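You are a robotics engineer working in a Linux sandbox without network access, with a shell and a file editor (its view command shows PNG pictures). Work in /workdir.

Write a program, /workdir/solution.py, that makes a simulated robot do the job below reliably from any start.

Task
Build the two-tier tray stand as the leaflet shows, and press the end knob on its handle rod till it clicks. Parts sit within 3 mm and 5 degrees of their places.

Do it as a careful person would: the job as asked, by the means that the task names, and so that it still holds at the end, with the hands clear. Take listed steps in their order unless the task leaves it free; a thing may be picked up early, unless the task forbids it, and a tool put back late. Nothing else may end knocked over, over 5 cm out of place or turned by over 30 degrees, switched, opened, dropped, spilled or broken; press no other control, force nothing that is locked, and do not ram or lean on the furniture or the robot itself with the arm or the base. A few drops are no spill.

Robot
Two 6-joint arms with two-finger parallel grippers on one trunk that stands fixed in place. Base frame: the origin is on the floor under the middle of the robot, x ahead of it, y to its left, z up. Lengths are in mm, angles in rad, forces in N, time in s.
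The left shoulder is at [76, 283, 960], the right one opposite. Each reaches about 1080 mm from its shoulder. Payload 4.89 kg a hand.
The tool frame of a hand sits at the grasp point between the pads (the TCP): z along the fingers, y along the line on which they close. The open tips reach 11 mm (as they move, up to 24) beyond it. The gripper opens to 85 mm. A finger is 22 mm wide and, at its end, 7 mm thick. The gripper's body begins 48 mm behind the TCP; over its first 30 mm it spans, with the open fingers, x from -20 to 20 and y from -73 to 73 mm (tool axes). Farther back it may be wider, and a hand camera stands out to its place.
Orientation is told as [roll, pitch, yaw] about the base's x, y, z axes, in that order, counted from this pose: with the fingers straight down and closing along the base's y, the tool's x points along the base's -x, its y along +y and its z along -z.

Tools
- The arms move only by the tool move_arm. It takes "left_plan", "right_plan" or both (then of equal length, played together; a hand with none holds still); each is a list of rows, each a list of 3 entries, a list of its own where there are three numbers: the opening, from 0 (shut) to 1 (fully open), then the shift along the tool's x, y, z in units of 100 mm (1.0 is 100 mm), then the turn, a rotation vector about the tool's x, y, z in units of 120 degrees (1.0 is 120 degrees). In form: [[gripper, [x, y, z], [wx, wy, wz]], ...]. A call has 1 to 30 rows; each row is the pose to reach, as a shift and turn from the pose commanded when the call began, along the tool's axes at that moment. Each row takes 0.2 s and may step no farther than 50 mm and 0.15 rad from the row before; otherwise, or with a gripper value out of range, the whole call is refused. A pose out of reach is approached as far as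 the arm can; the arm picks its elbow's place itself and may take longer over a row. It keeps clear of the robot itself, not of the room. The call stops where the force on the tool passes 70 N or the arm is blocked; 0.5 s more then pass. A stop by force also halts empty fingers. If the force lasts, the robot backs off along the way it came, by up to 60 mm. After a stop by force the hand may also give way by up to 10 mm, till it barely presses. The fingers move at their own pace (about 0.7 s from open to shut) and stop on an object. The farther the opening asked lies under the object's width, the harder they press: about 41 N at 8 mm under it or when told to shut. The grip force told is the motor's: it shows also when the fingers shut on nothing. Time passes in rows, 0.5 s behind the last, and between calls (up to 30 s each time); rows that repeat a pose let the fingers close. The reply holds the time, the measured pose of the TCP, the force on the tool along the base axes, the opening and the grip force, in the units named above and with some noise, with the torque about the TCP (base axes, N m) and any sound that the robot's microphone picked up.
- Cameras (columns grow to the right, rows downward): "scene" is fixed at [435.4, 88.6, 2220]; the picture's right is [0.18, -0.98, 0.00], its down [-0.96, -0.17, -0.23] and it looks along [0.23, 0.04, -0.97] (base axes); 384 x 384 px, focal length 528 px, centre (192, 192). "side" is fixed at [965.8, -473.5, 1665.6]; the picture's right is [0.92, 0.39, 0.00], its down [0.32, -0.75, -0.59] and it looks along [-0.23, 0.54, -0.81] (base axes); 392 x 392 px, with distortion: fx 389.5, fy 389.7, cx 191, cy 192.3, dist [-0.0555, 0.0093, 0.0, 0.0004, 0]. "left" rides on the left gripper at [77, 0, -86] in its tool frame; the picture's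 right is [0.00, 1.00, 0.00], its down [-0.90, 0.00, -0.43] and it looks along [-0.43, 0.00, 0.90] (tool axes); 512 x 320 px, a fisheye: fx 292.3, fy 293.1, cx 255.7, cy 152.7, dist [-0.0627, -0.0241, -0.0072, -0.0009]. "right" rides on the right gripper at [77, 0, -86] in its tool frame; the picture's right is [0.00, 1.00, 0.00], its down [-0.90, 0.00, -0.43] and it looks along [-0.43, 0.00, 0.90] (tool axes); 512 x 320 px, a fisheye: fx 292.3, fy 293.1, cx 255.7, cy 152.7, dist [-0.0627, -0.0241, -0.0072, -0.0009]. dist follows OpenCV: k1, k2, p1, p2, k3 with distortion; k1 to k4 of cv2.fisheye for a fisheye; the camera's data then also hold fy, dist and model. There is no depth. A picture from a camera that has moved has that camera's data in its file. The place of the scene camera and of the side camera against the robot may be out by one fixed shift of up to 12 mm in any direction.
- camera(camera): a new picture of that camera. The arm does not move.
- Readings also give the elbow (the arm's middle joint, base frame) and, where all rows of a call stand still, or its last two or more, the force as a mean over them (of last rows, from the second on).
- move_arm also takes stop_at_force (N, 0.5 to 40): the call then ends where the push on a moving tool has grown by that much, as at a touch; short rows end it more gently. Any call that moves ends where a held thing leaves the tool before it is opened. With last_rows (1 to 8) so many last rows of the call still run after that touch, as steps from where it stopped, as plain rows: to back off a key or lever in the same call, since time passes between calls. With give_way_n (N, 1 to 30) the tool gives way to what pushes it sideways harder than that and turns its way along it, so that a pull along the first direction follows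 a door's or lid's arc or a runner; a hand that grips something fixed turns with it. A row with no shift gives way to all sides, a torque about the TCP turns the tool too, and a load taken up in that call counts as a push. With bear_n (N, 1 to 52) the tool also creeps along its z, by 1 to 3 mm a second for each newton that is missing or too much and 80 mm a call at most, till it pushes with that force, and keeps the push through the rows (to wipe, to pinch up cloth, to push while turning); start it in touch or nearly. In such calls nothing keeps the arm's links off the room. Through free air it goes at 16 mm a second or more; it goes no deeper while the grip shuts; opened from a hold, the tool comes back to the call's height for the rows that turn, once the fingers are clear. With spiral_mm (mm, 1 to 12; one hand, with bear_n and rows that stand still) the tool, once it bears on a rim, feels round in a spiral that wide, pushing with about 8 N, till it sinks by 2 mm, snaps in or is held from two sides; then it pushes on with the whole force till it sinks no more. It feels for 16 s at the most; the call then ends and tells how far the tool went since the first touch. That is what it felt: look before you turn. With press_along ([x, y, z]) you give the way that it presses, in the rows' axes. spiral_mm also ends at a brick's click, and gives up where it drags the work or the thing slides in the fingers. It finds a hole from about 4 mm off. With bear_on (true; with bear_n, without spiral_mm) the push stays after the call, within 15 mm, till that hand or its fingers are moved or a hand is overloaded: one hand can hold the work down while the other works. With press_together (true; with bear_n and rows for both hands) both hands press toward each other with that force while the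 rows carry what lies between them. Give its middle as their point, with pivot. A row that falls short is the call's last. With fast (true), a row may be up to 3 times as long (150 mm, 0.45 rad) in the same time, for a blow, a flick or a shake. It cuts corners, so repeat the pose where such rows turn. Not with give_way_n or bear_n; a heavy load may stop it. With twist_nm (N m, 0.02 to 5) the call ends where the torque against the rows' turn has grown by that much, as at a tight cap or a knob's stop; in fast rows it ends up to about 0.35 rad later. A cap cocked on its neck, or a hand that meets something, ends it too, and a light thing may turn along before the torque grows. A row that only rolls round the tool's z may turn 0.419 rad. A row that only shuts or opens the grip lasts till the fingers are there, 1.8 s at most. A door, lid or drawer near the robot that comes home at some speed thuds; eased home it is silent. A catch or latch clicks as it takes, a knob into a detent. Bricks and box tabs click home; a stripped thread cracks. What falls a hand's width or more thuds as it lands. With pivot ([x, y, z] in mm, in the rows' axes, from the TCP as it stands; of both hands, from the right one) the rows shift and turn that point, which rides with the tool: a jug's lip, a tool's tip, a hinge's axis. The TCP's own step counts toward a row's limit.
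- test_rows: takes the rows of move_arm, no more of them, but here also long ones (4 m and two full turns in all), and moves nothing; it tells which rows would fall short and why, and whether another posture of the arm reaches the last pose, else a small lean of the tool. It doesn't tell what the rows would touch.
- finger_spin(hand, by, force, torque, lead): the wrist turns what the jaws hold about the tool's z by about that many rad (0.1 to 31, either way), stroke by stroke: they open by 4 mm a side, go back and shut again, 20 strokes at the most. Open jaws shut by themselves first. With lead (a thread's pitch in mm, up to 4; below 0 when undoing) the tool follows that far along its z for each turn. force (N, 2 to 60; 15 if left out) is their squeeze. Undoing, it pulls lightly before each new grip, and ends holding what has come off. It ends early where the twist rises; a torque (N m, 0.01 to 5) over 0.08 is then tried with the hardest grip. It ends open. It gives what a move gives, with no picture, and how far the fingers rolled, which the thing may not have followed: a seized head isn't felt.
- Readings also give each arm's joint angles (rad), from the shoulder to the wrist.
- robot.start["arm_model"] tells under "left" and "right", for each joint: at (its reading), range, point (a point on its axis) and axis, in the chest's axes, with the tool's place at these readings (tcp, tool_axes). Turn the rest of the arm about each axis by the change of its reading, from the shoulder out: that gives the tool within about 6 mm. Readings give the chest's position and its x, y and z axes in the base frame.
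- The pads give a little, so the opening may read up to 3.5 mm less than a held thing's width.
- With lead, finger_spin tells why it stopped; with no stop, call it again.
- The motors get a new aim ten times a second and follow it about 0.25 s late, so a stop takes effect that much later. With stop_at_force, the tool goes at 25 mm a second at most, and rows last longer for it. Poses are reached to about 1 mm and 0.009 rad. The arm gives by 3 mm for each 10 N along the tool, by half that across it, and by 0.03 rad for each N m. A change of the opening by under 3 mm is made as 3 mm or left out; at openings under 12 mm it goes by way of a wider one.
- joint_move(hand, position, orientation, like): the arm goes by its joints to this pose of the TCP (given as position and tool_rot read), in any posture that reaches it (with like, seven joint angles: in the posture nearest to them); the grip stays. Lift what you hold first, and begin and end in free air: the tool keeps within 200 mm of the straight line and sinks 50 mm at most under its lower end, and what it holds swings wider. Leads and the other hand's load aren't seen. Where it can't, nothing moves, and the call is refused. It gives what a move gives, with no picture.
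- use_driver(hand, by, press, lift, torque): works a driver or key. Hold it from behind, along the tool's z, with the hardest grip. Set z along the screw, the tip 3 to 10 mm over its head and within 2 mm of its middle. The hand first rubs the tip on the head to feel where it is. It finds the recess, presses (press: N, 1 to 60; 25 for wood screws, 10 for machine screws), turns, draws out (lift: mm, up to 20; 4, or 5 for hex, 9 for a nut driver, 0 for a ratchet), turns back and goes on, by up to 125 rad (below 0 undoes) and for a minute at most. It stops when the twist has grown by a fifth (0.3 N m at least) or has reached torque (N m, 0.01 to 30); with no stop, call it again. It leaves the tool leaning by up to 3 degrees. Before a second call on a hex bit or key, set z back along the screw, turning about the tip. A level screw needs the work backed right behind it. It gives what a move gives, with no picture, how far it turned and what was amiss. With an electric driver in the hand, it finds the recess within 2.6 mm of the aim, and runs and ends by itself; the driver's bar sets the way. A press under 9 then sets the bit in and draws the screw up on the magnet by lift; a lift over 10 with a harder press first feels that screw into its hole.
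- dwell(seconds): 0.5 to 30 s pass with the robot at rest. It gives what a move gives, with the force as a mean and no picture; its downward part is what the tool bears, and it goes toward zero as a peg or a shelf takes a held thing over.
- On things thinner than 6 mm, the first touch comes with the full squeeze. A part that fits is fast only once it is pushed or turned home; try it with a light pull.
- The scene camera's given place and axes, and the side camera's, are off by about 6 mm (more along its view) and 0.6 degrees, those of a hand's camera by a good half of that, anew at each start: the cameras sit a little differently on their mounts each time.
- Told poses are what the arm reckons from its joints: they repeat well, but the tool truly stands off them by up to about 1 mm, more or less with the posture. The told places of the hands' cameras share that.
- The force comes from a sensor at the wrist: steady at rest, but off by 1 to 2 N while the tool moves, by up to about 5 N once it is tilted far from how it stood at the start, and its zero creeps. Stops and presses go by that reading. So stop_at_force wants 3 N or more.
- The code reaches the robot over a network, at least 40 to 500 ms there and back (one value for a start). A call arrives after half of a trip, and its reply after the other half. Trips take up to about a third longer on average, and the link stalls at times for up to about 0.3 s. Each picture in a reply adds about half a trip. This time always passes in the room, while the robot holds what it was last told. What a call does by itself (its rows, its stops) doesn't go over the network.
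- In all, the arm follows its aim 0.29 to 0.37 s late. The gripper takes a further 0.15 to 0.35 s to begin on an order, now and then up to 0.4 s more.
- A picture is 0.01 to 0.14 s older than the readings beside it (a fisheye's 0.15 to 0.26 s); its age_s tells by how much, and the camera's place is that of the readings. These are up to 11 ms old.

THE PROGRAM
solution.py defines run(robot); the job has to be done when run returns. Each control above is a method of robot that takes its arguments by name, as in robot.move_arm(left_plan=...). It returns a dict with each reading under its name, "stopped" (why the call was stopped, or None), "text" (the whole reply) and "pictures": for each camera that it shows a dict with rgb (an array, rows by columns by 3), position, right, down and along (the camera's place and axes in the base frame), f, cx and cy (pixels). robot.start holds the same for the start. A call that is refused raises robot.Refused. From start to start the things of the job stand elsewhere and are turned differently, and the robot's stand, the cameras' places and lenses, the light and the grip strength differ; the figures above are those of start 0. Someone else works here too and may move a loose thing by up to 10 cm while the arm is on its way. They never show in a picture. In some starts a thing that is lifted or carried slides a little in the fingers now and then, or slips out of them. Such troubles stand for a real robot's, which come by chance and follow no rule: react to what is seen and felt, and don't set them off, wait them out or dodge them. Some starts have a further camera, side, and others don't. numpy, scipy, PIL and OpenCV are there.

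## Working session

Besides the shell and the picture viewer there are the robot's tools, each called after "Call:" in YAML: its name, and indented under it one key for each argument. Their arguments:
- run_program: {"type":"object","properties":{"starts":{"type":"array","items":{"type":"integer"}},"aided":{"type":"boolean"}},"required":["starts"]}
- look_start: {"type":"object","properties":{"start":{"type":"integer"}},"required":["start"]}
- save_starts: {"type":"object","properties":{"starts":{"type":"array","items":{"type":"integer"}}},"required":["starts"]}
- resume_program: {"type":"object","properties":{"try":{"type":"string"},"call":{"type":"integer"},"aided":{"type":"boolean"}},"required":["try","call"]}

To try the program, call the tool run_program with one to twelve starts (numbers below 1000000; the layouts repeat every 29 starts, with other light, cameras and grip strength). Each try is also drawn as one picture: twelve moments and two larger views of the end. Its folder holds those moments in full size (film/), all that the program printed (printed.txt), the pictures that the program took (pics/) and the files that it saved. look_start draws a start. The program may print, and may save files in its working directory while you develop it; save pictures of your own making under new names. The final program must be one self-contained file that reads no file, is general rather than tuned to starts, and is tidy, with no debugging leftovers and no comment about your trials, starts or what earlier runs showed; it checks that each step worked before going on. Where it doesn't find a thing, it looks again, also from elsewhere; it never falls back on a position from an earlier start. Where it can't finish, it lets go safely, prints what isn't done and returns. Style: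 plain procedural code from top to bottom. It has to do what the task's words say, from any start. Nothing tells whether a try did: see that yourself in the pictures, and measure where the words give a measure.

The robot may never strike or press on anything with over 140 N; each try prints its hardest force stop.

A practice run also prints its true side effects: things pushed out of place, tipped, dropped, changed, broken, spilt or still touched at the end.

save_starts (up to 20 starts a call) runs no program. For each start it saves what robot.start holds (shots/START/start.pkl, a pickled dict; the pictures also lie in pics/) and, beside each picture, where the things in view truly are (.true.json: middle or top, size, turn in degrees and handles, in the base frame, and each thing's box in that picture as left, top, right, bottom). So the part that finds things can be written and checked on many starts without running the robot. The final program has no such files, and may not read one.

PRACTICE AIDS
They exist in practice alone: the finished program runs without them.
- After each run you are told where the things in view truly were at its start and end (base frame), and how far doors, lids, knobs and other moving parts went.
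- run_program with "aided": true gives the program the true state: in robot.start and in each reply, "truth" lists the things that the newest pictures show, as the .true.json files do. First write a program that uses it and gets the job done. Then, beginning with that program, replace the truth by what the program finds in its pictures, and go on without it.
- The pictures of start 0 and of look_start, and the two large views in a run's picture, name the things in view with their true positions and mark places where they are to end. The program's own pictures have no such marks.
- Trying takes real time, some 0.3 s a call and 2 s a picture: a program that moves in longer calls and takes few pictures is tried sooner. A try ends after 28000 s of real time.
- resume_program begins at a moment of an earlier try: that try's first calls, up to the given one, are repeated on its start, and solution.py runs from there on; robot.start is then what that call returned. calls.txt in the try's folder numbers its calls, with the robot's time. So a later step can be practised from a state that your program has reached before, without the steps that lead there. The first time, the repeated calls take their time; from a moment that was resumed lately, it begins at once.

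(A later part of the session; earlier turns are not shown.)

```bash
cd /workdir && cat src/p5_handling.py
```

```text
# ---------------------------------------------------------------- grasps

BY_FACES = tool_pose((-8, 0, 120), X - Z, Y)   # the tool in the frame of the upright that it holds by its faces


def make_grasp(cost, T, thickness):
    return dict(cost=cost, T=T, thickness=thickness)


def wall_grasps(tray):
    """From above on the middle of a long wall, the nearer to the robot the better."""
    grasps = []
    for side in (-1, 1):
        for camera in (-1, 1):
            T = tray["T"] @ tool_pose((side * (TRAY_SIDE[tray["kind"]] - TRAY_WALL / 2), 0, TRAY_HEIGHT - 1), -Z, camera * X)
            grasps.append(make_grasp(at(T, (40, 0, 0))[0] / 100, T, TRAY_WALL))
    return grasps


def by_edges(station, camera=-1):
    """The tool across an upright's edges, so far from its lower end, with the camera toward its foot (-1) or its top (1)."""
    thickness = 46 if FOOT < station < SHOULDER else 30
    return make_grasp(0, tool_pose((0, 4.3 - finger_reach(thickness), station), Y, camera * X), thickness)


def edge_grasps(upright, stations, cameras):
    face_up = upright["T"] @ turn(Z * np.pi * (upright["T"][2, 1] > 0))
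    grasps = [by_edges(station, camera) for station in stations for camera in cameras]
    return [make_grasp(0.2 * i, face_up @ grasp["T"], grasp["thickness"]) for i, grasp in enumerate(grasps)]


def face_grasps(upright):
    return [make_grasp(0, upright["T"] @ turn(Z * angle) @ BY_FACES, 10) for angle in (0, np.pi)]


def spun(T, tool_in_part, pointing):
    """The pose T turned about its own z so that the tool that holds it points most nearly a given way."""
    local = at(inverse(pose(axes=T[:3, :3])), pointing)
    return T @ turn(Z * (heading(local) - heading(tool_in_part[:3, 2])))


def rod_grasps(rod, station, thickness):
    """Across the rod, from above or leaning to a side, with the finger tips clear of the table."""
    grasps = []
    for lean in (0.0, -0.25, 0.25, -0.5, 0.5):
        above_table = at(rod["T"], station * Z)[2] - STATE["table"] - 1.5
        for camera in (1, -1):
            T = tool_pose((min(8.7, above_table - 21 * abs(lean)) - finger_reach(thickness), 0, station), X, -camera * Y)
            grasps.append(make_grasp(abs(lean) + (camera < 0), spun(rod["T"], T, -Z) @ turn(Z * lean) @ T, thickness))
    return grasps


def knob_grasps(knob):
    """Across the knob, so that its bore stays free."""
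    grasps = []
    for slant in (0.68, 0.5, 0.9, 1.2, np.pi / 2):
        pointing = np.array([np.sin(slant), 0, -np.cos(slant)])
        tip = np.array([10 * np.sin(slant), 0, 3 + 11 * np.sin(slant)])
        T = tool_pose(tip - finger_reach(26) * pointing, pointing, -Y)
        for angle in np.arange(24) * np.pi / 12:
            grasp = spun(knob["T"], T, -Z) @ turn(Z * angle) @ T
            awkward = 0.2 * abs(wrap(heading(grasp[:3, 0]) - np.pi / 2)) + 3 * max(0, -grasp[0, 2])
            grasps.append(make_grasp(2 * abs(slant - 0.68) + awkward, grasp, 26))
    return grasps


def pinches(part):
    """Where the fingers can close on a part: place, way of closing, thickness, depth of the tips below it, cost."""
    kind, up = part["kind"], part["T"][2, :3]
    if kind == "knob":
        ways = [turn(Z * angle)[:3, 0] @ part["T"][:3, :3] for angle in np.arange(12) * np.pi / 12]
        return [(KNOB / 2 * Z, way, 26, 10.5, 3 * abs(way[2])) for way in ways]
    if kind == "rod":
        spots = ((SHAFT + 12, 26, 11, 0), (200, 11.7, 5.2, 0.2), (120, 11.7, 5.2, 1), (40, 11.7, 5.2, 3))
        return [(z * Z, unit(np.cross(Z, up)), *rest) for z, *rest in spots]
    if kind == "upright":
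        return [(z * Z, way, thickness, 4.3, abs(z - 100) / 60) for z in (105, 80, 50, 140, 170, 205, 15)
                for way, thickness in ((X, 46 if FOOT < z < SHOULDER else 30), (Y, 10))]
    if up[2] < -0.5:
        return [((0, s * (TRAY_END + 13), 18), X, 50, 12, 0) for s in (-1, 1)]
    wall, found = TRAY_SIDE[kind] - TRAY_WALL / 2, []
    for s in (-1, 1):
        found += [((s * wall, y, 22), X, TRAY_WALL, 11, abs(y) / 20) for y in (0, -45, 45, -90, 90)]
        found += [((s * wall, y, 18), Z, TRAY_HEIGHT, 13, abs(y) / 20) for y in (0, -45, 45, -90, 90)]
        found += [((0, s * (TRAY_END + 4.75), 22), Y, 27.5, 11, 3)]
    return found


def rests(kind, tool_in_part):
    """The poses in which a hand that holds the part so can set it down, each with its rank.

    A narrow tray that cannot go flat is set on a lower edge, from where it sinks flat.
    """
    poses = [np.eye(4), turn(Y * 0.6) @ shift(x=-60)] if kind == "narrow" else RESTING[kind][:2]
    poses = [(rank, T @ turn(Z * angle)) for rank, T in enumerate(poses) for angle in (0, np.pi)]
    if MODELS[kind]["barrels"]:
        poses = [(rank, spun(T, tool_in_part, -Z)) for rank, T in poses[::2]]
    return [(rank, T) for rank, T in poses if (T @ tool_in_part)[2, 2] < -0.45]


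def any_grasps(part):
    """Grasps that serve to lay the part down elsewhere: from above, or leant over in the plane of the pads."""
    grasps = []
    for place, way, thickness, depth, cost in pinches(part):
        closing = part["T"][:3, :3] @ way
        for camera in (-1, 1) if abs(closing[2]) < 0.6 else ():
            for lean in (0.0, 0.3, -0.3, 0.6, -0.6, 0.9, -0.9):
                beyond = (depth - 11 * abs(np.sin(lean))) / np.cos(lean)
                T = tool_pose(at(part["T"], place), closing[2] * closing - Z, camera * closing) @ turn(Y * lean)
                T = T @ shift(z=beyond - finger_reach(thickness))
                rank = min((rank for rank, _ in rests(part["kind"], inverse(part["T"]) @ T)), default=5)
                grasps.append(make_grasp(cost + 4 * abs(lean) + 4 * rank, T, thickness))
    return grasps


def raised(T, height):
    """The tool pose drawn back upward in the plane of its pads."""
    return pose(height * unit(Z - T[2, 1] * T[:3, 1])) @ T


def best_grasp(part, wanted, room):
    """Out of the grasps wanted[hand](part), the best that its arm reaches and that keeps clear of things, or None."""
    best, least = None, 50.0
    on_table = body(part["kind"], part["T"])[:, 2].min() < STATE["table"] + 3
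    grasps = [dict(grasp, hand=hand, width=grasp["thickness"] + slack, cost=grasp["cost"] + (16 - slack) / 8)
              for hand in wanted for grasp in wanted[hand](part) for slack in (16, 7)]
    for grasp in sorted(grasps, key=lambda grasp: grasp["cost"]):
        hand, width = grasp["hand"], grasp["width"]
        too_low = max(0, STATE["table"] + 0.5 - at(grasp["T"], box_points(hand_boxes(grasp["thickness"])))[:, 2].min())
        T, cost = raised(grasp["T"], too_low), grasp["cost"] + too_low / 2
        if cost < least and T[2, 2] < -0.55 and too_low < 5 and reaches(hand, T, raised(T, 100)):
            points = at(T, box_points(hand_boxes(width), 7))
            gap = min(gap_to_stand(hand, raised(T, height), width) for height in (5, 50, 100, 170))
            cost += max(0, 30 - gap) / 10 + 100 * (gap < 3)
            own = min(gap_to([part], points + at(raised(T, height)) - at(T)) for height in (0, 30, 60))
            cost += 100 * (own < 0 and part["kind"] != "knob")
            cost += on_table * max(0, 13 - room_at(room, points[points[:, 2] < STATE["table"] + 40])) / 4
            cost += 100 * any(np.abs(T - S).max() < 4 and np.abs(T - S)[:3, :3].max() < 0.3 and width >= tried
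                              for S, tried in STATE["blocked"])
            if cost < least:
                best, least = dict(grasp, T=T), cost
    note("  grasp", least, best and [best["hand"], at(best["T"]), best["T"][:3, 2], best["T"][:3, 0], best["width"]])  # DBG
    return best


def grip(lead, grasp):
    """Go to a lying part, keep it in sight on the way, and close the fingers on it. Returns whether they hold it."""
    hand, thickness, on_part = grasp["hand"], grasp["thickness"], inverse(lead["T"]) @ grasp["T"]
    park(OTHER[hand])
    STATE["grip"][hand] = 70
    travel(hand, raised(grasp["T"], 110), STATE["table"] + (300 if len(STATE["built"]) > 1 else 150), rest=1)
    views = [look(hand)]
    part = look_again(lead, views)
    if part:
        STATE["grip"][hand] = grasp["width"]
        views.append(look_from(hand, raised(part["T"] @ on_part, 45)))
        part = look_again(part, views[1:]) and look_again(part, views)
    if not part:
        note("MOVED?")  # DBG
        lead["score"] = 0
        move(hand, raised(grasp["T"], 110))
        return False
    T = part["T"] @ on_part
    move(hand, raised(T, 30), pace=15)
    if not try_move(hand, T, pace=5, stop_at_force=8) or np.linalg.norm(at(tool(hand)) - at(T)) < 3:
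        set_grip(hand, 0)
        note("gripped", part["kind"], opening(hand), force(hand), at(inverse(T) @ tool(hand)))  # DBG
        if -4.5 < opening(hand) - thickness < 2 or (part["kind"] == "knob" and 19 < opening(hand) < 32):
            STATE["held"][hand] = (part["kind"], inverse(tool(hand)) @ part["T"])
            return True
        set_grip(hand, grasp["width"])
    note("BLOCKED", at(tool(hand)) - at(T))  # DBG
    STATE["blocked"].append((T, grasp["width"]))
    lead["score"] = 0
    move(hand, raised(T, 110), pace=15)
    return False


def make_way(knob, room):
    """Slide the stand to the left by its lug, as far as it takes to get at a knob that it shuts in."""
    stand = STATE["stand"]
    T = stand @ tool_pose((0, 146, 26), (0, -0.57, -0.82), X)
    for distance in (60, 120, 180, 240):
        STATE["stand"] = further = stand @ shift(y=distance)
        lane = at(stand, box_points([((-85, 165, 0), (85, 145 + distance, 0))], 10))
        helps = (room_at(room, lane) > 3 and gap_to(built_parts(), middle(knob)[None]) > 30
                 and reaches("left", T, further @ inverse(stand) @ T) and best_grasp(knob, dict.fromkeys(SIDE, any_grasps), room))
        STATE["stand"] = stand
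        if helps:
            break
    else:
        return False
    note("make way", distance)  # DBG
    STATE["grip"]["left"] = 64
    travel("left", T @ shift(z=-90), STATE["table"] + 300)
    move("left", T, pace=5, stop_at_force=8)
    set_grip("left", 0)
    move("left", further @ inverse(stand) @ T, pace=6, rest=1)
    STATE["stand"] = further
    let_go("left", 64, 90)
    park("left")
    measure(look_closely(at(further, 150 * Z)))
    return True


def fetch(kind, wanted):
    """Close a hand on a loose part by one of the grasps wanted; where none will do, first lay the part down better."""
    for _ in range(6):
        part = locate(kind)
        room = room_map(part)
        grasp = best_grasp(part, wanted, room)
        STATE["makeshift"] = grasp is None
        if STATE["makeshift"]:
            survey()
            room = room_map(part)
            grasp = best_grasp(part, dict.fromkeys(SIDE, any_grasps), room)
        if grasp is None:
            if not (kind == "knob" and make_way(part, room)):
                del STATE["leads"][kind][0]
                break
        elif grip(part, grasp):
            if not STATE["makeshift"]:
                return grasp["hand"]
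            if kind == "narrow" and part["T"][2, 2] < -0.5:
                turn_over(grasp["hand"], room, wanted)
            else:
                lift(grasp["hand"], 50)
                put_down(grasp["hand"], room, wanted)
    raise Trouble(f"the hands cannot get at the {kind}")


# ---------------------------------------------------------------- holding, carrying and putting down

def note_hold(hand, part):
    """Note how the part lies in the fingers. An upright lies flat against the pads, whatever else it does."""
    note("  in hand", hand, part["kind"], "change", at(inverse(tool(hand)) @ part["T"] @ inverse(STATE["held"][hand][1])),  # DBG
         turn_of(inverse(tool(hand)) @ part["T"] @ inverse(STATE["held"][hand][1])), part["score"], part["seen"])  # DBG
    in_hand = inverse(tool(hand)) @ part["T"]
    if part["kind"] == "upright":
        in_hand = in_hand @ turn(Z * wrap(heading(in_hand[1, :3]), np.pi / 2))
    STATE["held"][hand] = (part["kind"], in_hand)


def check_hold(hand, views):
    """See in pictures how the part lies in the fingers; it may have slid and turned between the pads."""
    kind, in_hand = STATE["held"][hand]
    part = held_part(hand, 1.0, 0.01)
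    fit([part], views, screens=built_parts())
    if part["score"] < (0.46 if MODELS[kind]["barrels"] else 0.8):
        note("  hold unclear", part["score"], part["seen"])  # DBG
        slid = [held_part(hand, 5.0, 0.1)]
        fit(slid, views, screens=built_parts())
        slides = RANDOM.normal(size=(60000, 6)) * (1, 0, 1, 0, 0.009, 0) * RANDOM.uniform(5, 70, (60000, 1))
        slid += best_fits(kind, tool(hand) @ scattered(in_hand, np.zeros(3), slides), views, built_parts(), rounds=())
        before = middle(held_part(hand))

        def doubt(other):
            return np.linalg.norm(middle(other) - before) / 600

        slid = [other for other in slid if convincing(other, 0.05) and other["score"] - doubt(other) > part["score"] + 0.07
                and gap_to([other], at(tool(hand), [(0, 0, 5), (0, 0, 15)])) < 12]
        part = max(slid, key=lambda other: evidence(other) - other["seen"] * doubt(other), default=part)
    if part["score"] > 0.4:
        note_hold(hand, part)
    elif not STATE["makeshift"]:
        raise Trouble(f"the {kind} is not in the {hand} hand as it should be")


def for_part(hand, T):
    """The tool pose that puts the held part at T."""
    return T @ inverse(STATE["held"][hand][1])


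def push(hand, way, distance, pace, limit):
    """Move straight on until the force grows by the limit. Returns how far the tool went."""
    start = at(tool(hand))
    stopped = try_move(hand, pose(distance * way) @ STATE["aim"][hand], pace=pace, stop_at_force=limit)
    note("  push", hand, distance, "went", at(tool(hand)) - start, force(hand), stopped)  # DBG
    return (at(tool(hand)) - start) @ way


def withdraw(hand):
    """Draw the held part out of the stand the way that it goes in."""
    part = held_part(hand)
    way = part["T"][:3, 2]
    distance = next((d for d in range(0, 340, 10) if gap_to(built_parts(), body(part["kind"], pose(d * way) @ part["T"])) > 14), 0)
    if distance:
        push(hand, way, distance, 4, 15)


def lift(hand, height):
    """Take up the part that has been gripped, and see how it lies in the fingers."""
    if on_its_way_in(held_part(hand)):
        withdraw(hand)
    else:
        move(hand, shift(z=height) @ STATE["aim"][hand], pace=15, rest=1)
    check_hold(hand, [look(hand)])


def room_to_carry(hand, T):
    """How far the hand at T and its load stay from the stand and from what lies on the table."""
    kind, in_hand = STATE["held"][hand]
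    load = body(kind, T @ in_hand)
    lowest = min(load[:, 2].min(), at(T, box_points(hand_boxes(opening(hand))))[:, 2].min())
    clutter = STATE["table"] + (15 if "rod" in STATE["built"] else 30)
    return min(gap_to(built_parts(), load), gap_to_stand(hand, T, opening(hand)), lowest - clutter)


def carry(hand, target):
    """Take the held part to a pose by the lowest way that is clear: straight across, or round the stand's front."""
    start, end = STATE["aim"][hand], for_part(hand, target)
    round_the_front = [shift(x=min(0, STATE["stand"][0, 3] - 170 - T[0, 3])) @ T for T in (start, end)]
    for z in start[2, 3] + np.r_[0:40:8, 40:330:25]:
        for via in ([], round_the_front):
            way = [at_height(T, z) for T in (start, *via, end)]
            poses = [S for a, b in zip(way, way[1:]) for S in path(hand, a, b, 30)]
            if all(reaches(hand, S) and room_to_carry(hand, S) > min(15, room_to_carry(hand, end) - 1) for S in poses):
                if all(room_to_carry(hand, S) > 8 for S in path(hand, way[-1], end, 30)[:-1] if S[2, 3] > z):
                    note("  carry at", z, len(via))  # DBG
                    return move(hand, *way, end, pace=30, rest=1)
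    raise Trouble(f"there is no clear way for the {hand} hand")


def carry_aside(hand):
    """Hold the part low over the hand's own side of the table."""
    part, now = held_part(hand), at(STATE["aim"][hand])
    drop = body(part["kind"], part["T"])[:, 2].min() - STATE["table"] - 70
    for x, y in ((720, 380), (720, 320), (780, 320), (660, 320)):
        step = shift(x - now[0], 70 + y * SIDE[hand] - now[1], max(-drop, STATE["table"] + 110 - now[2]))
        if reaches(hand, step @ STATE["aim"][hand]):
            if np.linalg.norm(at(step)) > 20:
                carry(hand, step @ part["T"])
            return


def let_go(hand, width, back):
    if hand in STATE["held"]:
        note_loose(hand)
    set_grip(hand, width)
    clear = STATE["aim"][hand] @ shift(z=-back)
    if try_move(hand, clear, pace=15) not in (None, "fell short"):
        move(hand, clear, pace=15)


def free_place(hand, in_part, room, wanted):
    """Where a hand that holds its part so can lay it down; with wanted, so that one of those grasps gets it again."""
    part, fingers, sites = held_part(hand), box_points(hand_boxes(opening(hand) + 16)[3:], 10), []
    kind = part["kind"]
    for rank, lying in rests(kind, in_part):
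        lying = shift(*-at(lying, MODELS[kind]["middle"])[:2], STATE["table"]) @ lying
        points = np.vstack([body(kind, lying), at(lying @ in_part, fingers)])
        if points[:, 2].min() > STATE["table"] - 7:
            low = points[points[:, 2] < STATE["table"] + (80 if kind == "narrow" else 40)]
            for spin in (turn(Z * angle) for angle in np.arange(12) * np.pi / 6):
                for place in GRID[::8, ::8].reshape(-1, 2):
                    near = min(np.linalg.norm(place - shoulder(other)[:2]) for other in wanted or [hand]) < 880
                    gap = near * room_at(room, place[None]) and room_at(room, at(spin, low)[:, :2] + place)
                    if gap > 8:
                        T = shift(*place) @ spin @ lying
                        cost = np.linalg.norm(place - middle(part)[:2]) / 100 + max(0, 40 - gap) / 8 + 2 * rank
                        sites.append((cost + np.linalg.norm(turn_of(T @ in_part @ inverse(tool(hand)))) / 2, T))
    for _, T in sorted(sites, key=lambda site: site[0]):
        if reaches(hand, T @ in_part, shift(z=150) @ T @ in_part) and gap_to_stand(hand, T @ in_part, opening(hand)) > 16:
            if gap_to(built_parts(), body(kind, T)) > 18 and (not wanted or best_grasp(make_part(kind, T, 1, 1), wanted, room)):
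                note("put down", kind, at(T, MODELS[kind]["middle"]), T[:3, 2])  # DBG
                return T
    raise Trouble(f"there is no free place for the {kind}")


def put_down(hand, room, wanted=None):
    T = free_place(hand, inverse(STATE["held"][hand][1]), room, wanted)
    carry(hand, shift(z=55) @ T)
    with contextlib.suppress(Trouble):
        check_hold(hand, [look(hand)])
    move(hand, for_part(hand, shift(z=25) @ T), pace=15)
    push(hand, -Z, 26, 2, 4)
    let_go(hand, min(85, opening(hand) + 16), 60)
    park(hand)


def turn_over(hand, room, wanted):
    """Let a tray that is held upside down by a lug swing round in a light grip, and lower it right side up."""
    in_part = inverse(STATE["held"][hand][1])
    end = np.sign(in_part[1, 3])
    lug, far_edge = np.array([0, end * (TRAY_END + 13), TRAY_HEIGHT / 2]), -end * 143.5 * Y

    def swung(T, angle, pivot):
        return moved(T, np.r_[0, 0, 0, end * angle, 0, 0], pivot)

    set_grip(hand, 46.5)
    move(hand, shift(z=300) @ STATE["aim"][hand], pace=10, rest=2)
    set_grip(hand, 0)
    STATE["held"][hand] = ("narrow", inverse(swung(in_part, 1.3, lug)))
    check_hold(hand, [look(hand)])
    in_part = inverse(STATE["held"][hand][1])
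    slope = 2.5 - np.arccos(in_part[2, 2])
    T = free_place(hand, swung(in_part, slope, lug), room, wanted)
    arc = [T @ swung(swung(in_part, slope - angle, lug), angle, far_edge) for angle in np.linspace(slope, 0, 10)]
    carry(hand, shift(z=50) @ arc[0] @ inverse(in_part))
    move(hand, *(shift(z=2) @ S for S in arc), pace=8)
    STATE["held"][hand] = ("narrow", inverse(tool(hand)) @ T)
    let_go(hand, 66, 60)
    park(hand)


def measure_held(hand, spots):
    views = watch(OTHER[hand], spots) + [look(hand)]
    with contextlib.suppress(Trouble):
        part = measure(views, held_part(hand, 1.5, 0.02))
        if part["score"] > 0.78 or MODELS[part["kind"]]["barrels"]:
            return note_hold(hand, part)
    check_hold(hand, views)
    note_hold(hand, measure(views, held_part(hand, 1.5, 0.02)))


def line_up(hand, spots, goal):
    """Bring the part in the hand to goal(), judged by pictures of it and the stand together."""
    for _ in range(4):
        measure_held(hand, spots)
        now, target = held_part(hand)["T"], goal()
        note("  line up", at(target) - at(now), turn_of(target @ inverse(now)))  # DBG
        if np.linalg.norm(at(target) - at(now)) > 40:
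            raise Trouble("the part is far off its way")
        settle(hand, for_part(hand, target), at(target))
        note("  settled", at(target) - at(held_part(hand)["T"]), turn_of(target @ inverse(held_part(hand)["T"])))  # DBG
        if np.linalg.norm(at(target) - at(now)) < 3 and np.linalg.norm(turn_of(target @ inverse(now))) < 0.03:
            return
    raise Trouble("the part does not line up")
```

```bash
cd /workdir && cat src/p6_steps.py src/p7_run.py
```

```text
# ---------------------------------------------------------------- step 1: the wide tray

ROD_TOOL = unit((0.56, 0, -0.83))              # the way the left tool points while it pushes the rod


def meeting_place(slot, right_tool):
    """The pose nearest over a slot at which both hands reach an upright that leans to the left, or None."""
    for short in range(0, 160, 10):
        T = shift(-0.35 * short, -0.94 * short, FOOT + 50) @ slot @ turn(-X * 0.65)
        if reaches("right", shift(8, 8) @ T @ right_tool) and reaches("left", shift(8, -8) @ T @ BY_FACES):
            return T
    return None


def workable(stand):
    """Whether the arms reach all that they have to at a stand that lies so."""
    narrow_in_hand = tool_pose((-TRAY_SIDE["narrow"] + 15, 0, TOP + 70), -Z, X)
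    rod_in_hand = tool_pose((0, SLOT + ROD + 31, HOLE), ROD_TOOL, np.cross(ROD_TOOL, Y))
    slots = [stand @ SEATS[side + " upright"] for side in SIDE]
    return (reaches("left", stand @ narrow_in_hand, stand @ rod_in_hand, *(T @ BY_FACES for T in slots))
            and all(meeting_place(T, by_edges(70)["T"]) is not None for T in slots))


def choose_site(tray, room, outline):
    """A free place where the tray lies square to the robot and both hands can work, or None if it lies well."""
    def cost(T):
        gap = room_at(room, at(T, outline))
        return (((T[0, 3] - 840) / 50) ** 2 + ((T[1, 3] - 100) / 70) ** 2 + (heading(T[:3, 0]) / 0.1) ** 2
                + (max(0, 30 - gap) / 12) ** 2 + 100 * max(0, 7 - gap))

    sites = [shift(x, y, tray[2, 3]) @ turn(Z * yaw) for x in range(780, 960, 10) for y in range(-30, 260, 10)
             for yaw in (-0.3, -0.2, -0.1, 0.0, 0.1, 0.2, 0.3)]
    site = next(filter(workable, sorted(sites, key=cost)), tray)
    note("site", at(site), heading(site[:3, 0]), cost(site), "now", cost(tray), workable(tray))  # DBG
    return None if workable(tray) and cost(tray) < cost(site) + 1.5 else site


def level_way(hand, tray, site, T):
    """The tool poses, from T on, that take the tray level to the site by the shorter turn that the arm allows; else none."""
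    least = wrap(heading(site[:3, 0]) - heading(tray[:3, 0]), np.pi)
    for angle in (least, least - np.sign(least) * np.pi)[:1 + (abs(least) > 1.2)]:
        step = np.r_[(at(site) - at(tray))[:2], 0, 0, 0, angle]
        way = [moved(T, s * step, at(tray)) for s in np.linspace(0, 1, 10)]
        if reaches(hand, *way):
            return way
    return []


def set_wide_tray(name):
    stage("bearings")  # DBG
    if STATE["stand"] is None:
        get_bearings()
    stage("wide")  # DBG
    tray = locate("wide")
    room = room_map(tray)
    outline = box_points([((-85, -125, 0), (85, 125, 0)), ((-25, -143, 0), (25, 143, 0))], 10)
    site = choose_site(level(tray["T"]), room, outline)

    def grasps(hand):
        return lambda part: [dict(grasp, cost=grasp["cost"] + (hand == "right")) for grasp in any_grasps(part)
                             if level_way(hand, part["T"], site, grasp["T"])]

    if site is not None:
        hand = fetch("wide", {hand: grasps(hand) for hand in SIDE})
        way = level_way(hand, held_part(hand)["T"], site, STATE["aim"][hand])
        if not way:
            raise Trouble("the wide tray cannot be taken to its place in this grip")
        poses = [T for a, b in zip(way, way[1:]) for T in path(hand, a, b, 10)]
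        gap = min(room_at(room, at(T @ STATE["held"][hand][1], outline)) for T in poses)
        up = shift(z=3 if gap > 6 else 52)
        note("carry wide", gap)  # DBG
        move(hand, *(up @ T for T in way), shift(z=3) @ way[-1], pace=15)
        push(hand, -Z, 4, 1.5, 6)
        tray = make_part("wide", held_part(hand)["T"], (3, 3, 1), (0.004, 0.004, 0.02))
        let_go(hand, opening(hand) + 16, 110)
        tray = look_again(tray, [look_from(hand, viewpoint(hand, middle(tray), 300, 0.0, 0.4))])
        if not tray or np.linalg.norm(at(tray["T"]) - at(site)) > 10:
            raise Trouble("the wide tray is not where it was put")
    STATE["stand"] = level(tray["T"])
    STATE["built"][name] = SEATS[name]


# ---------------------------------------------------------------- step 2: the uprights

def pick_upright():
    """The right hand takes an upright by its edges; one that it cannot get at, the left takes as it lies."""
    def left_grasps(part):
        return face_grasps(part) + [dict(grasp, cost=4) for grasp in edge_grasps(part, (190,), (1,))]

    hand = fetch("upright", {"right": lambda part: edge_grasps(part, (70, 50), (-1,)), "left": left_grasps})
    in_hand = STATE["held"][hand][1]
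    STATE["held"][hand] = ("upright", in_hand @ turn(Z * np.pi * (in_hand[2, 0] + in_hand[2, 1] < 0)))
    lift(hand, 60)


def hand_over(giver, meeting, grasp):
    """The giver brings the upright to the meeting pose, where the other hand takes it by the grasp."""
    taker = OTHER[giver]
    if meeting is None:
        raise Trouble("the hands cannot meet")
    park(taker)
    carry(giver, meeting)
    check_hold(giver, [look(giver)])
    move(giver, for_part(giver, meeting), pace=20)
    STATE["grip"][taker] = grasp["thickness"] + 26
    ready = held_part(giver)["T"] @ grasp["T"] @ shift(z=-55)
    before = ready @ shift(z=-90)
    check_hold(giver, [look_from(taker, aloft(taker, before, STATE["table"] + 300), before, ready), look(giver)])
    upright = held_part(giver)["T"]
    if np.linalg.norm(at(upright @ grasp["T"], -55 * Z) - at(ready)) > 15:
        raise Trouble("the upright has shifted in the fingers")
    move(taker, upright @ grasp["T"] @ shift(z=-45), upright @ grasp["T"], pace=12)
    set_grip(taker, 0)
    note("handover", opening(taker), force("left"), force("right"))  # DBG
    if not grasp["thickness"] - 4.5 < opening(taker) < grasp["thickness"] + 2:
        raise Trouble(f"the {taker} hand did not get the upright")
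    STATE["held"][taker] = ("upright", inverse(tool(taker)) @ upright)
    let_go(giver, opening(giver) + 20, 60)
    move(giver, shift(-40, 80 * SIDE[giver], 100) @ STATE["aim"][giver])


def set_upright(name):
    stage("fetch " + name)  # DBG
    if not STATE["held"]:
        pick_upright()
    if "left" in STATE["held"] and opening("left") > 20:
        hand_over("left", shift(730, -110, STATE["table"] + 110) @ turn(-X * np.pi / 2), by_edges(50))
    if "right" in STATE["held"]:
        hand_over("right", meeting_place(seat(name), inverse(STATE["held"]["right"][1])), make_grasp(0, BY_FACES, 10))
    stage("insert " + name)  # DBG
    over = shift(z=FOOT + 9)
    carry("left", shift(z=35) @ over @ seat(name))
    spots = [(at(SEATS[name], 56 * Z), 260, 1.3, 1.0)]
    measure_held("left", spots)
    move("left", *(for_part("left", shift(z=z) @ over @ seat(name)) for z in (35, 2)), pace=15, rest=1)
    for _ in range(5):
        line_up("left", spots, lambda: over @ seat(name))
        depth = push("left", -Z, 17, 1.5, 5) - 9
        if depth > 5:
            depth += push("left", -Z, FOOT + 1.5 - depth, 2.5, 10)
        if depth > FOOT - 4:
            break
        move("left", shift(z=max(depth, 0) + 11) @ STATE["aim"]["left"], pace=5)
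    else:
        raise Trouble("the upright does not go into its slot")
    let_go("left", 40, 70)
    check_seat(name, watch("right", spots) + [look("left")])


# ---------------------------------------------------------------- step 3: the narrow tray

def tongues():
    """A frame midway between the uprights' upper ends."""
    left, right = (at(placed(side + " upright"), TOP * Z) for side in SIDE)
    along = unit((left - right) * (1, 1, 0))
    return pose((left + right) / 2, np.column_stack([np.cross(along, Z), along, Z]))


def pick_narrow_tray():
    def held_wall_nearer(part, T):
        return part["T"] @ turn(Z * np.pi * (at(inverse(part["T"]) @ T)[0] > 0))

    def grasps(part):
        over = shift(z=30) @ tongues()
        return [g for g in wall_grasps(part) if reaches("left", over @ inverse(held_wall_nearer(part, g["T"])) @ g["T"])]

    fetch("narrow", {"left": grasps})
    STATE["held"]["left"] = ("narrow", inverse(tool("left")) @ held_wall_nearer(held_part("left"), tool("left")))
    lift("left", 55)


def set_narrow_tray(name):
    stage("fetch narrow")  # DBG
    if not STATE["held"]:
        pick_narrow_tray()
    carry("left", shift(z=30) @ tongues())
    stage("insert narrow")  # DBG
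    check_hold("left", [look("left")])
    move("left", for_part("left", shift(z=14) @ tongues()), pace=10)
    spots = [((0, -100, 215), 250, 1.0, 1.35), ((0, 70, 205), 310, 0.35, 1.5)]
    travel_down = TOP - SHOULDER
    for _ in range(5):
        line_up("left", spots, lambda: shift(z=8) @ tongues())
        depth = push("left", -Z, 16, 1.2, 4) - 8
        if depth > 5:
            depth += push("left", -Z, travel_down + 1.5 - depth, 4, 8)
        if depth > travel_down - 4:
            break
        move("left", shift(z=max(depth, 0) + 10) @ STATE["aim"]["left"], pace=5)
    else:
        raise Trouble("the narrow tray does not go over the uprights")
    let_go("left", 32, 130)
    check_seat(name, watch("right", [((0, 0, 130), 330, 0.5, 1.15)]) + [look("left")])


# ---------------------------------------------------------------- step 4: the rod

def hole(side):
    return at(placed(side + " upright"), HOLE * Z)


def rod_line():
    """A frame on the line through both holes: its origin on the left upright's outer face, z to the left."""
    along = unit(hole("left") - hole("right"))
    return pose(hole("left") + 5 * along) @ swing(Z, along)


def head_grasps(rod):
    """Grasps across the rod's head with which the left hand can push it home."""
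    def serves(T):
        return reaches("left", *(spun(rod_line() @ shift(z=z), T, ROD_TOOL) @ T for z in (0, -SHAFT)))

    return [grasp for grasp in rod_grasps(rod, SHAFT + 14.5, 26) if serves(inverse(rod["T"]) @ grasp["T"])]


def rod_goal(beyond):
    """The held rod on the line through the holes, its tip so far beyond the left upright's outer face."""
    return spun(rod_line() @ shift(z=-beyond), inverse(STATE["held"]["left"][1]), ROD_TOOL)


def rod_depth():
    """How far the held rod's tip is beyond the left upright's outer face."""
    return -at(inverse(rod_line()) @ held_part("left")["T"])[2]


def hole_spots(side):
    return [((0, SLOT * SIDE[side] + 25, 206), 230, 0.2 * SIDE[side], tilt) for tilt in (1.3, 0.55)]


def thread(side):
    """Bring the rod's tip through the hole of the upright on this side."""
    face = 0.0 if side == "left" else 2 * SLOT
    for _ in range(4):
        line_up("left", hole_spots(side), lambda: rod_goal(face - 7))
        way = -rod_line()[:3, 2]
        went = push("left", way, 21, 2, 4)
        measure_held("left", hole_spots(side))
        note("threaded", side, rod_depth() - face, at(inverse(placed(side + " upright")) @ held_part("left")["T"]))  # DBG
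        if rod_depth() - face > 7.5:
            return
        move("left", pose(-went * way) @ STATE["aim"]["left"], pace=4)
    raise Trouble(f"the rod does not go into the {side} upright's hole")


def set_rod(name):
    stage("fetch rod")  # DBG
    if not STATE["held"]:
        fetch("rod", {"left": head_grasps})
        lift("left", 65)
    carry("left", rod_goal(-25))
    check_hold("left", [look("left")])
    move("left", for_part("left", rod_goal(-22)), pace=15, rest=1)
    stage("insert rod")  # DBG
    thread("left")
    watch("right", hole_spots("right")[:1])
    push("left", -held_part("left")["T"][:3, 2], 2 * SLOT - 10 - rod_depth(), 5, 6)
    stage("second hole")  # DBG
    thread("right")
    push("left", -rod_line()[:3, 2], SHAFT - rod_depth(), 1.5, 5)
    let_go("left", 44, 70)
    check_seat(name, watch("right", hole_spots("right")))


# ---------------------------------------------------------------- step 5: the knob

KNOB_TOOL = unit((0.35, 0, -0.94))             # the side from which the right tool holds the knob


def rod_tip():
    """A frame at the rod's tip, z pointing on to the right."""
    return placed("rod") @ turn(X * np.pi)


def knob_goal(gap):
    return spun(rod_tip() @ shift(z=gap), inverse(STATE["held"]["right"][1]), KNOB_TOOL)


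def back_rod():
    """Put the left hand's shut fingers behind the rod's head."""
    fingers = tool_pose((-11, 0, ROD + 11), X, -Y)
    T = spun(placed("rod"), fingers, ROD_TOOL) @ fingers
    STATE["grip"]["left"] = 0
    move("left", T @ shift(45, 0, -110), T @ shift(x=35))
    move("left", T, pace=6, rest=1)


def press_knob():
    """Slip the knob over the rod's tip and press the hands together. Returns whether it went home."""
    way = -rod_tip()[:3, 2]
    unloaded = force("right")
    push("right", way, at(inverse(rod_tip()) @ held_part("right")["T"])[2] + 8, 3, 8)
    move("right", STATE["aim"]["right"], rest=2)
    note("knob on", force("right") - unloaded, at(inverse(rod_tip()) @ held_part("right")["T"]))  # DBG
    if at(inverse(rod_tip()) @ held_part("right")["T"])[2] > -5:
        return False
    start = dict(STATE["aim"])
    for step in range(1, 16):
        play({"right": [pose((2 + 1.2 * step) * way) @ start["right"]] * 3, "left": [pose(-1.2 * step * way) @ start["left"]] * 3})
        note("press", step, at(inverse(rod_tip()) @ held_part("right")["T"]), force("right") - unloaded, force("left"), at(tool("left")))  # DBG
        home = any(sound in STATE["reading"]["text"] for sound in ("snap", "click")) or (unloaded - force("right")) @ way > 25
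        if home:
            break
    eased = pose((at(tool("right")) - at(start["right"])) @ way * way) @ start["right"]
    play({"right": [eased] * 3, "left": [start["left"]] * 3})
    note("unloaded", force("right") - unloaded, force("left"), at(inverse(rod_tip()) @ held_part("right")["T"]))  # DBG
    return home


def set_knob(name):
    stage("fetch knob")  # DBG
    if not STATE["held"]:
        fetch("knob", {"right": knob_grasps})
        if tool("right")[1, 3] < STATE["stand"][1, 3] - 30:
            back_rod()
        lift("right", 32)
    carry("right", knob_goal(36))
    if parked("left"):
        back_rod()
    stage("press knob")  # DBG
    move("right", for_part("right", knob_goal(20)), pace=10, rest=1)
    line_up("right", [], lambda: knob_goal(20))
    STATE["clicked"] = press_knob()
    note("clicked", STATE["clicked"])  # DBG
    move("left", STATE["aim"]["left"] @ shift(x=20), STATE["aim"]["left"] @ shift(20, 0, -70), pace=15)
    if not STATE["clicked"]:
        raise Trouble("the knob did not click")
    let_go("right", 44, 60)
    check_seat(name, watch("right", [((0, -SLOT, 200), 230, 0.2, tilt) for tilt in (0.9, 0.25)]))


# ---------------------------------------------------------------- after a trouble

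def clear_hands():
    """Bring the empty hands away from the work; a part that is still held is drawn out of the stand."""
    if len(STATE["held"]) > 1:
        note_loose("right")
    for hand in SIDE:
        if hand in STATE["held"] and STATE["held"][hand][0] == "wide":
            push(hand, -Z, held_part(hand)["T"][2, 3] - STATE["table"] + 1, 3, 6)
            note_loose(hand)
        if hand not in STATE["held"] and not parked(hand):
            let_go(hand, min(85, opening(hand) + 18), 50)
            park(hand)
    for hand in STATE["held"]:
        if on_its_way_in(held_part(hand)):
            withdraw(hand)


def review_stand(name):
    """See whether the stand has moved, and whether the part that was lost has dropped into its seat."""
    views = look_closely(at(STATE["stand"], (0, 0, 150)))
    park(onlooker(at(STATE["stand"])))
    MODELS["stand"] = stand_model(STATE["built"])
    stand = make_part("stand", STATE["stand"], (4, 4, 1), (0.002, 0.002, 0.03))
    fit([stand], views, slack=(0.7, 0.003))
    if stand["score"] < 0.8:
        poses = strewn("stand", STATE["stand"], at(STATE["stand"]), 300000)
        stand = max([stand] + best_fits("stand", poses[poses[:, 0, 0] > 0], views, []), key=evidence)
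    if not convincing(stand):
        raise Trouble("the stand is not to be seen")
    STATE["stand"] = at_height(level(stand["T"]), STATE["table"])
    measure(views)
    if not STATE["held"] and (name != "knob" or STATE["clicked"]):
        with contextlib.suppress(Trouble):
            check_seat(name, views)


def recover(name, failures):
    """Clear the hands and take stock. A part that has given trouble twice is laid down and picked up anew."""
    clear_hands()
    if STATE["built"]:
        review_stand(name)
    unworkable = list(STATE["built"]) == ["wide"] and not workable(STATE["stand"])
    for hand in list(STATE["held"]):
        if failures % 2 == 0 or unworkable or STATE["makeshift"]:
            survey()
            put_down(hand, room_map(held_part(hand)))
    if unworkable:
        STATE["leads"]["wide"] = [make_part("wide", STATE["stand"], 3, 0.02)]
        STATE["built"] = {}


def give_up():
    """Let go of whatever is held, on a free place if there is one, else where it first finds a rest."""
    with contextlib.suppress(*TROUBLES):
        clear_hands()
        for hand in list(STATE["held"]):
            survey()
            put_down(hand, room_map(held_part(hand)))
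    for hand in list(STATE["held"]):
        with contextlib.suppress(*TROUBLES):
            push(hand, -Z, tool(hand)[2, 3] - STATE["table"], 5, 4)
            let_go(hand, min(85, opening(hand) + 18), 60)


# ---------------------------------------------------------------- the job

STEPS = {"wide": set_wide_tray, "left upright": set_upright, "right upright": set_upright,
         "narrow": set_narrow_tray, "rod": set_rod, "knob": set_knob}
TROUBLES = (Trouble, ValueError)


def wake(robot):
    STATE.update(robot=robot, reading=robot.start, table=740.0, tint={}, grip={hand: 85.0 for hand in SIDE},
                 mount={hand: np.eye(4) for hand in SIDE}, stand=None, built={}, held={}, blocked=[],
                 makeshift=False, clicked=False)
    views = {hand: make_view(robot.start["pictures"][hand], np.eye(4), []) for hand in SIDE}
    STATE["aim"] = {hand: tool(hand) for hand in SIDE}
    STATE["camera"] = {hand: inverse(tool(hand)) @ views[hand]["T"] for hand in SIDE}
    STATE["wall"] = find_wall([views["left"]])
    note("wall", STATE["wall"])  # DBG


def not_done():
    return [name for name in STEPS if name not in STATE["built"]]


def run(robot):
    wake(robot)
    failures, shaken = dict.fromkeys(STEPS, 0), False
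    while not_done() and max(failures.values()) < 6:
        name = not_done()[0]
        try:
            if shaken:
                recover(name, failures[name])
            else:
                STEPS[name](name)
            shaken = False
        except TROUBLES as trouble:
            note("TROUBLE", name, trouble, "" if isinstance(trouble, Trouble) else traceback.format_exc())  # DBG
            stage("trouble %s %d" % (name, failures[name]))  # DBG
            print(f"{name}: {trouble}")
            failures[name] += 1
            shaken = True
    if not_done():
        give_up()
        print("Not done:", ", ".join(not_done()))
    for hand in SIDE:
        with contextlib.suppress(*TROUBLES):
            park(hand)
    stage("end")  # DBG
```

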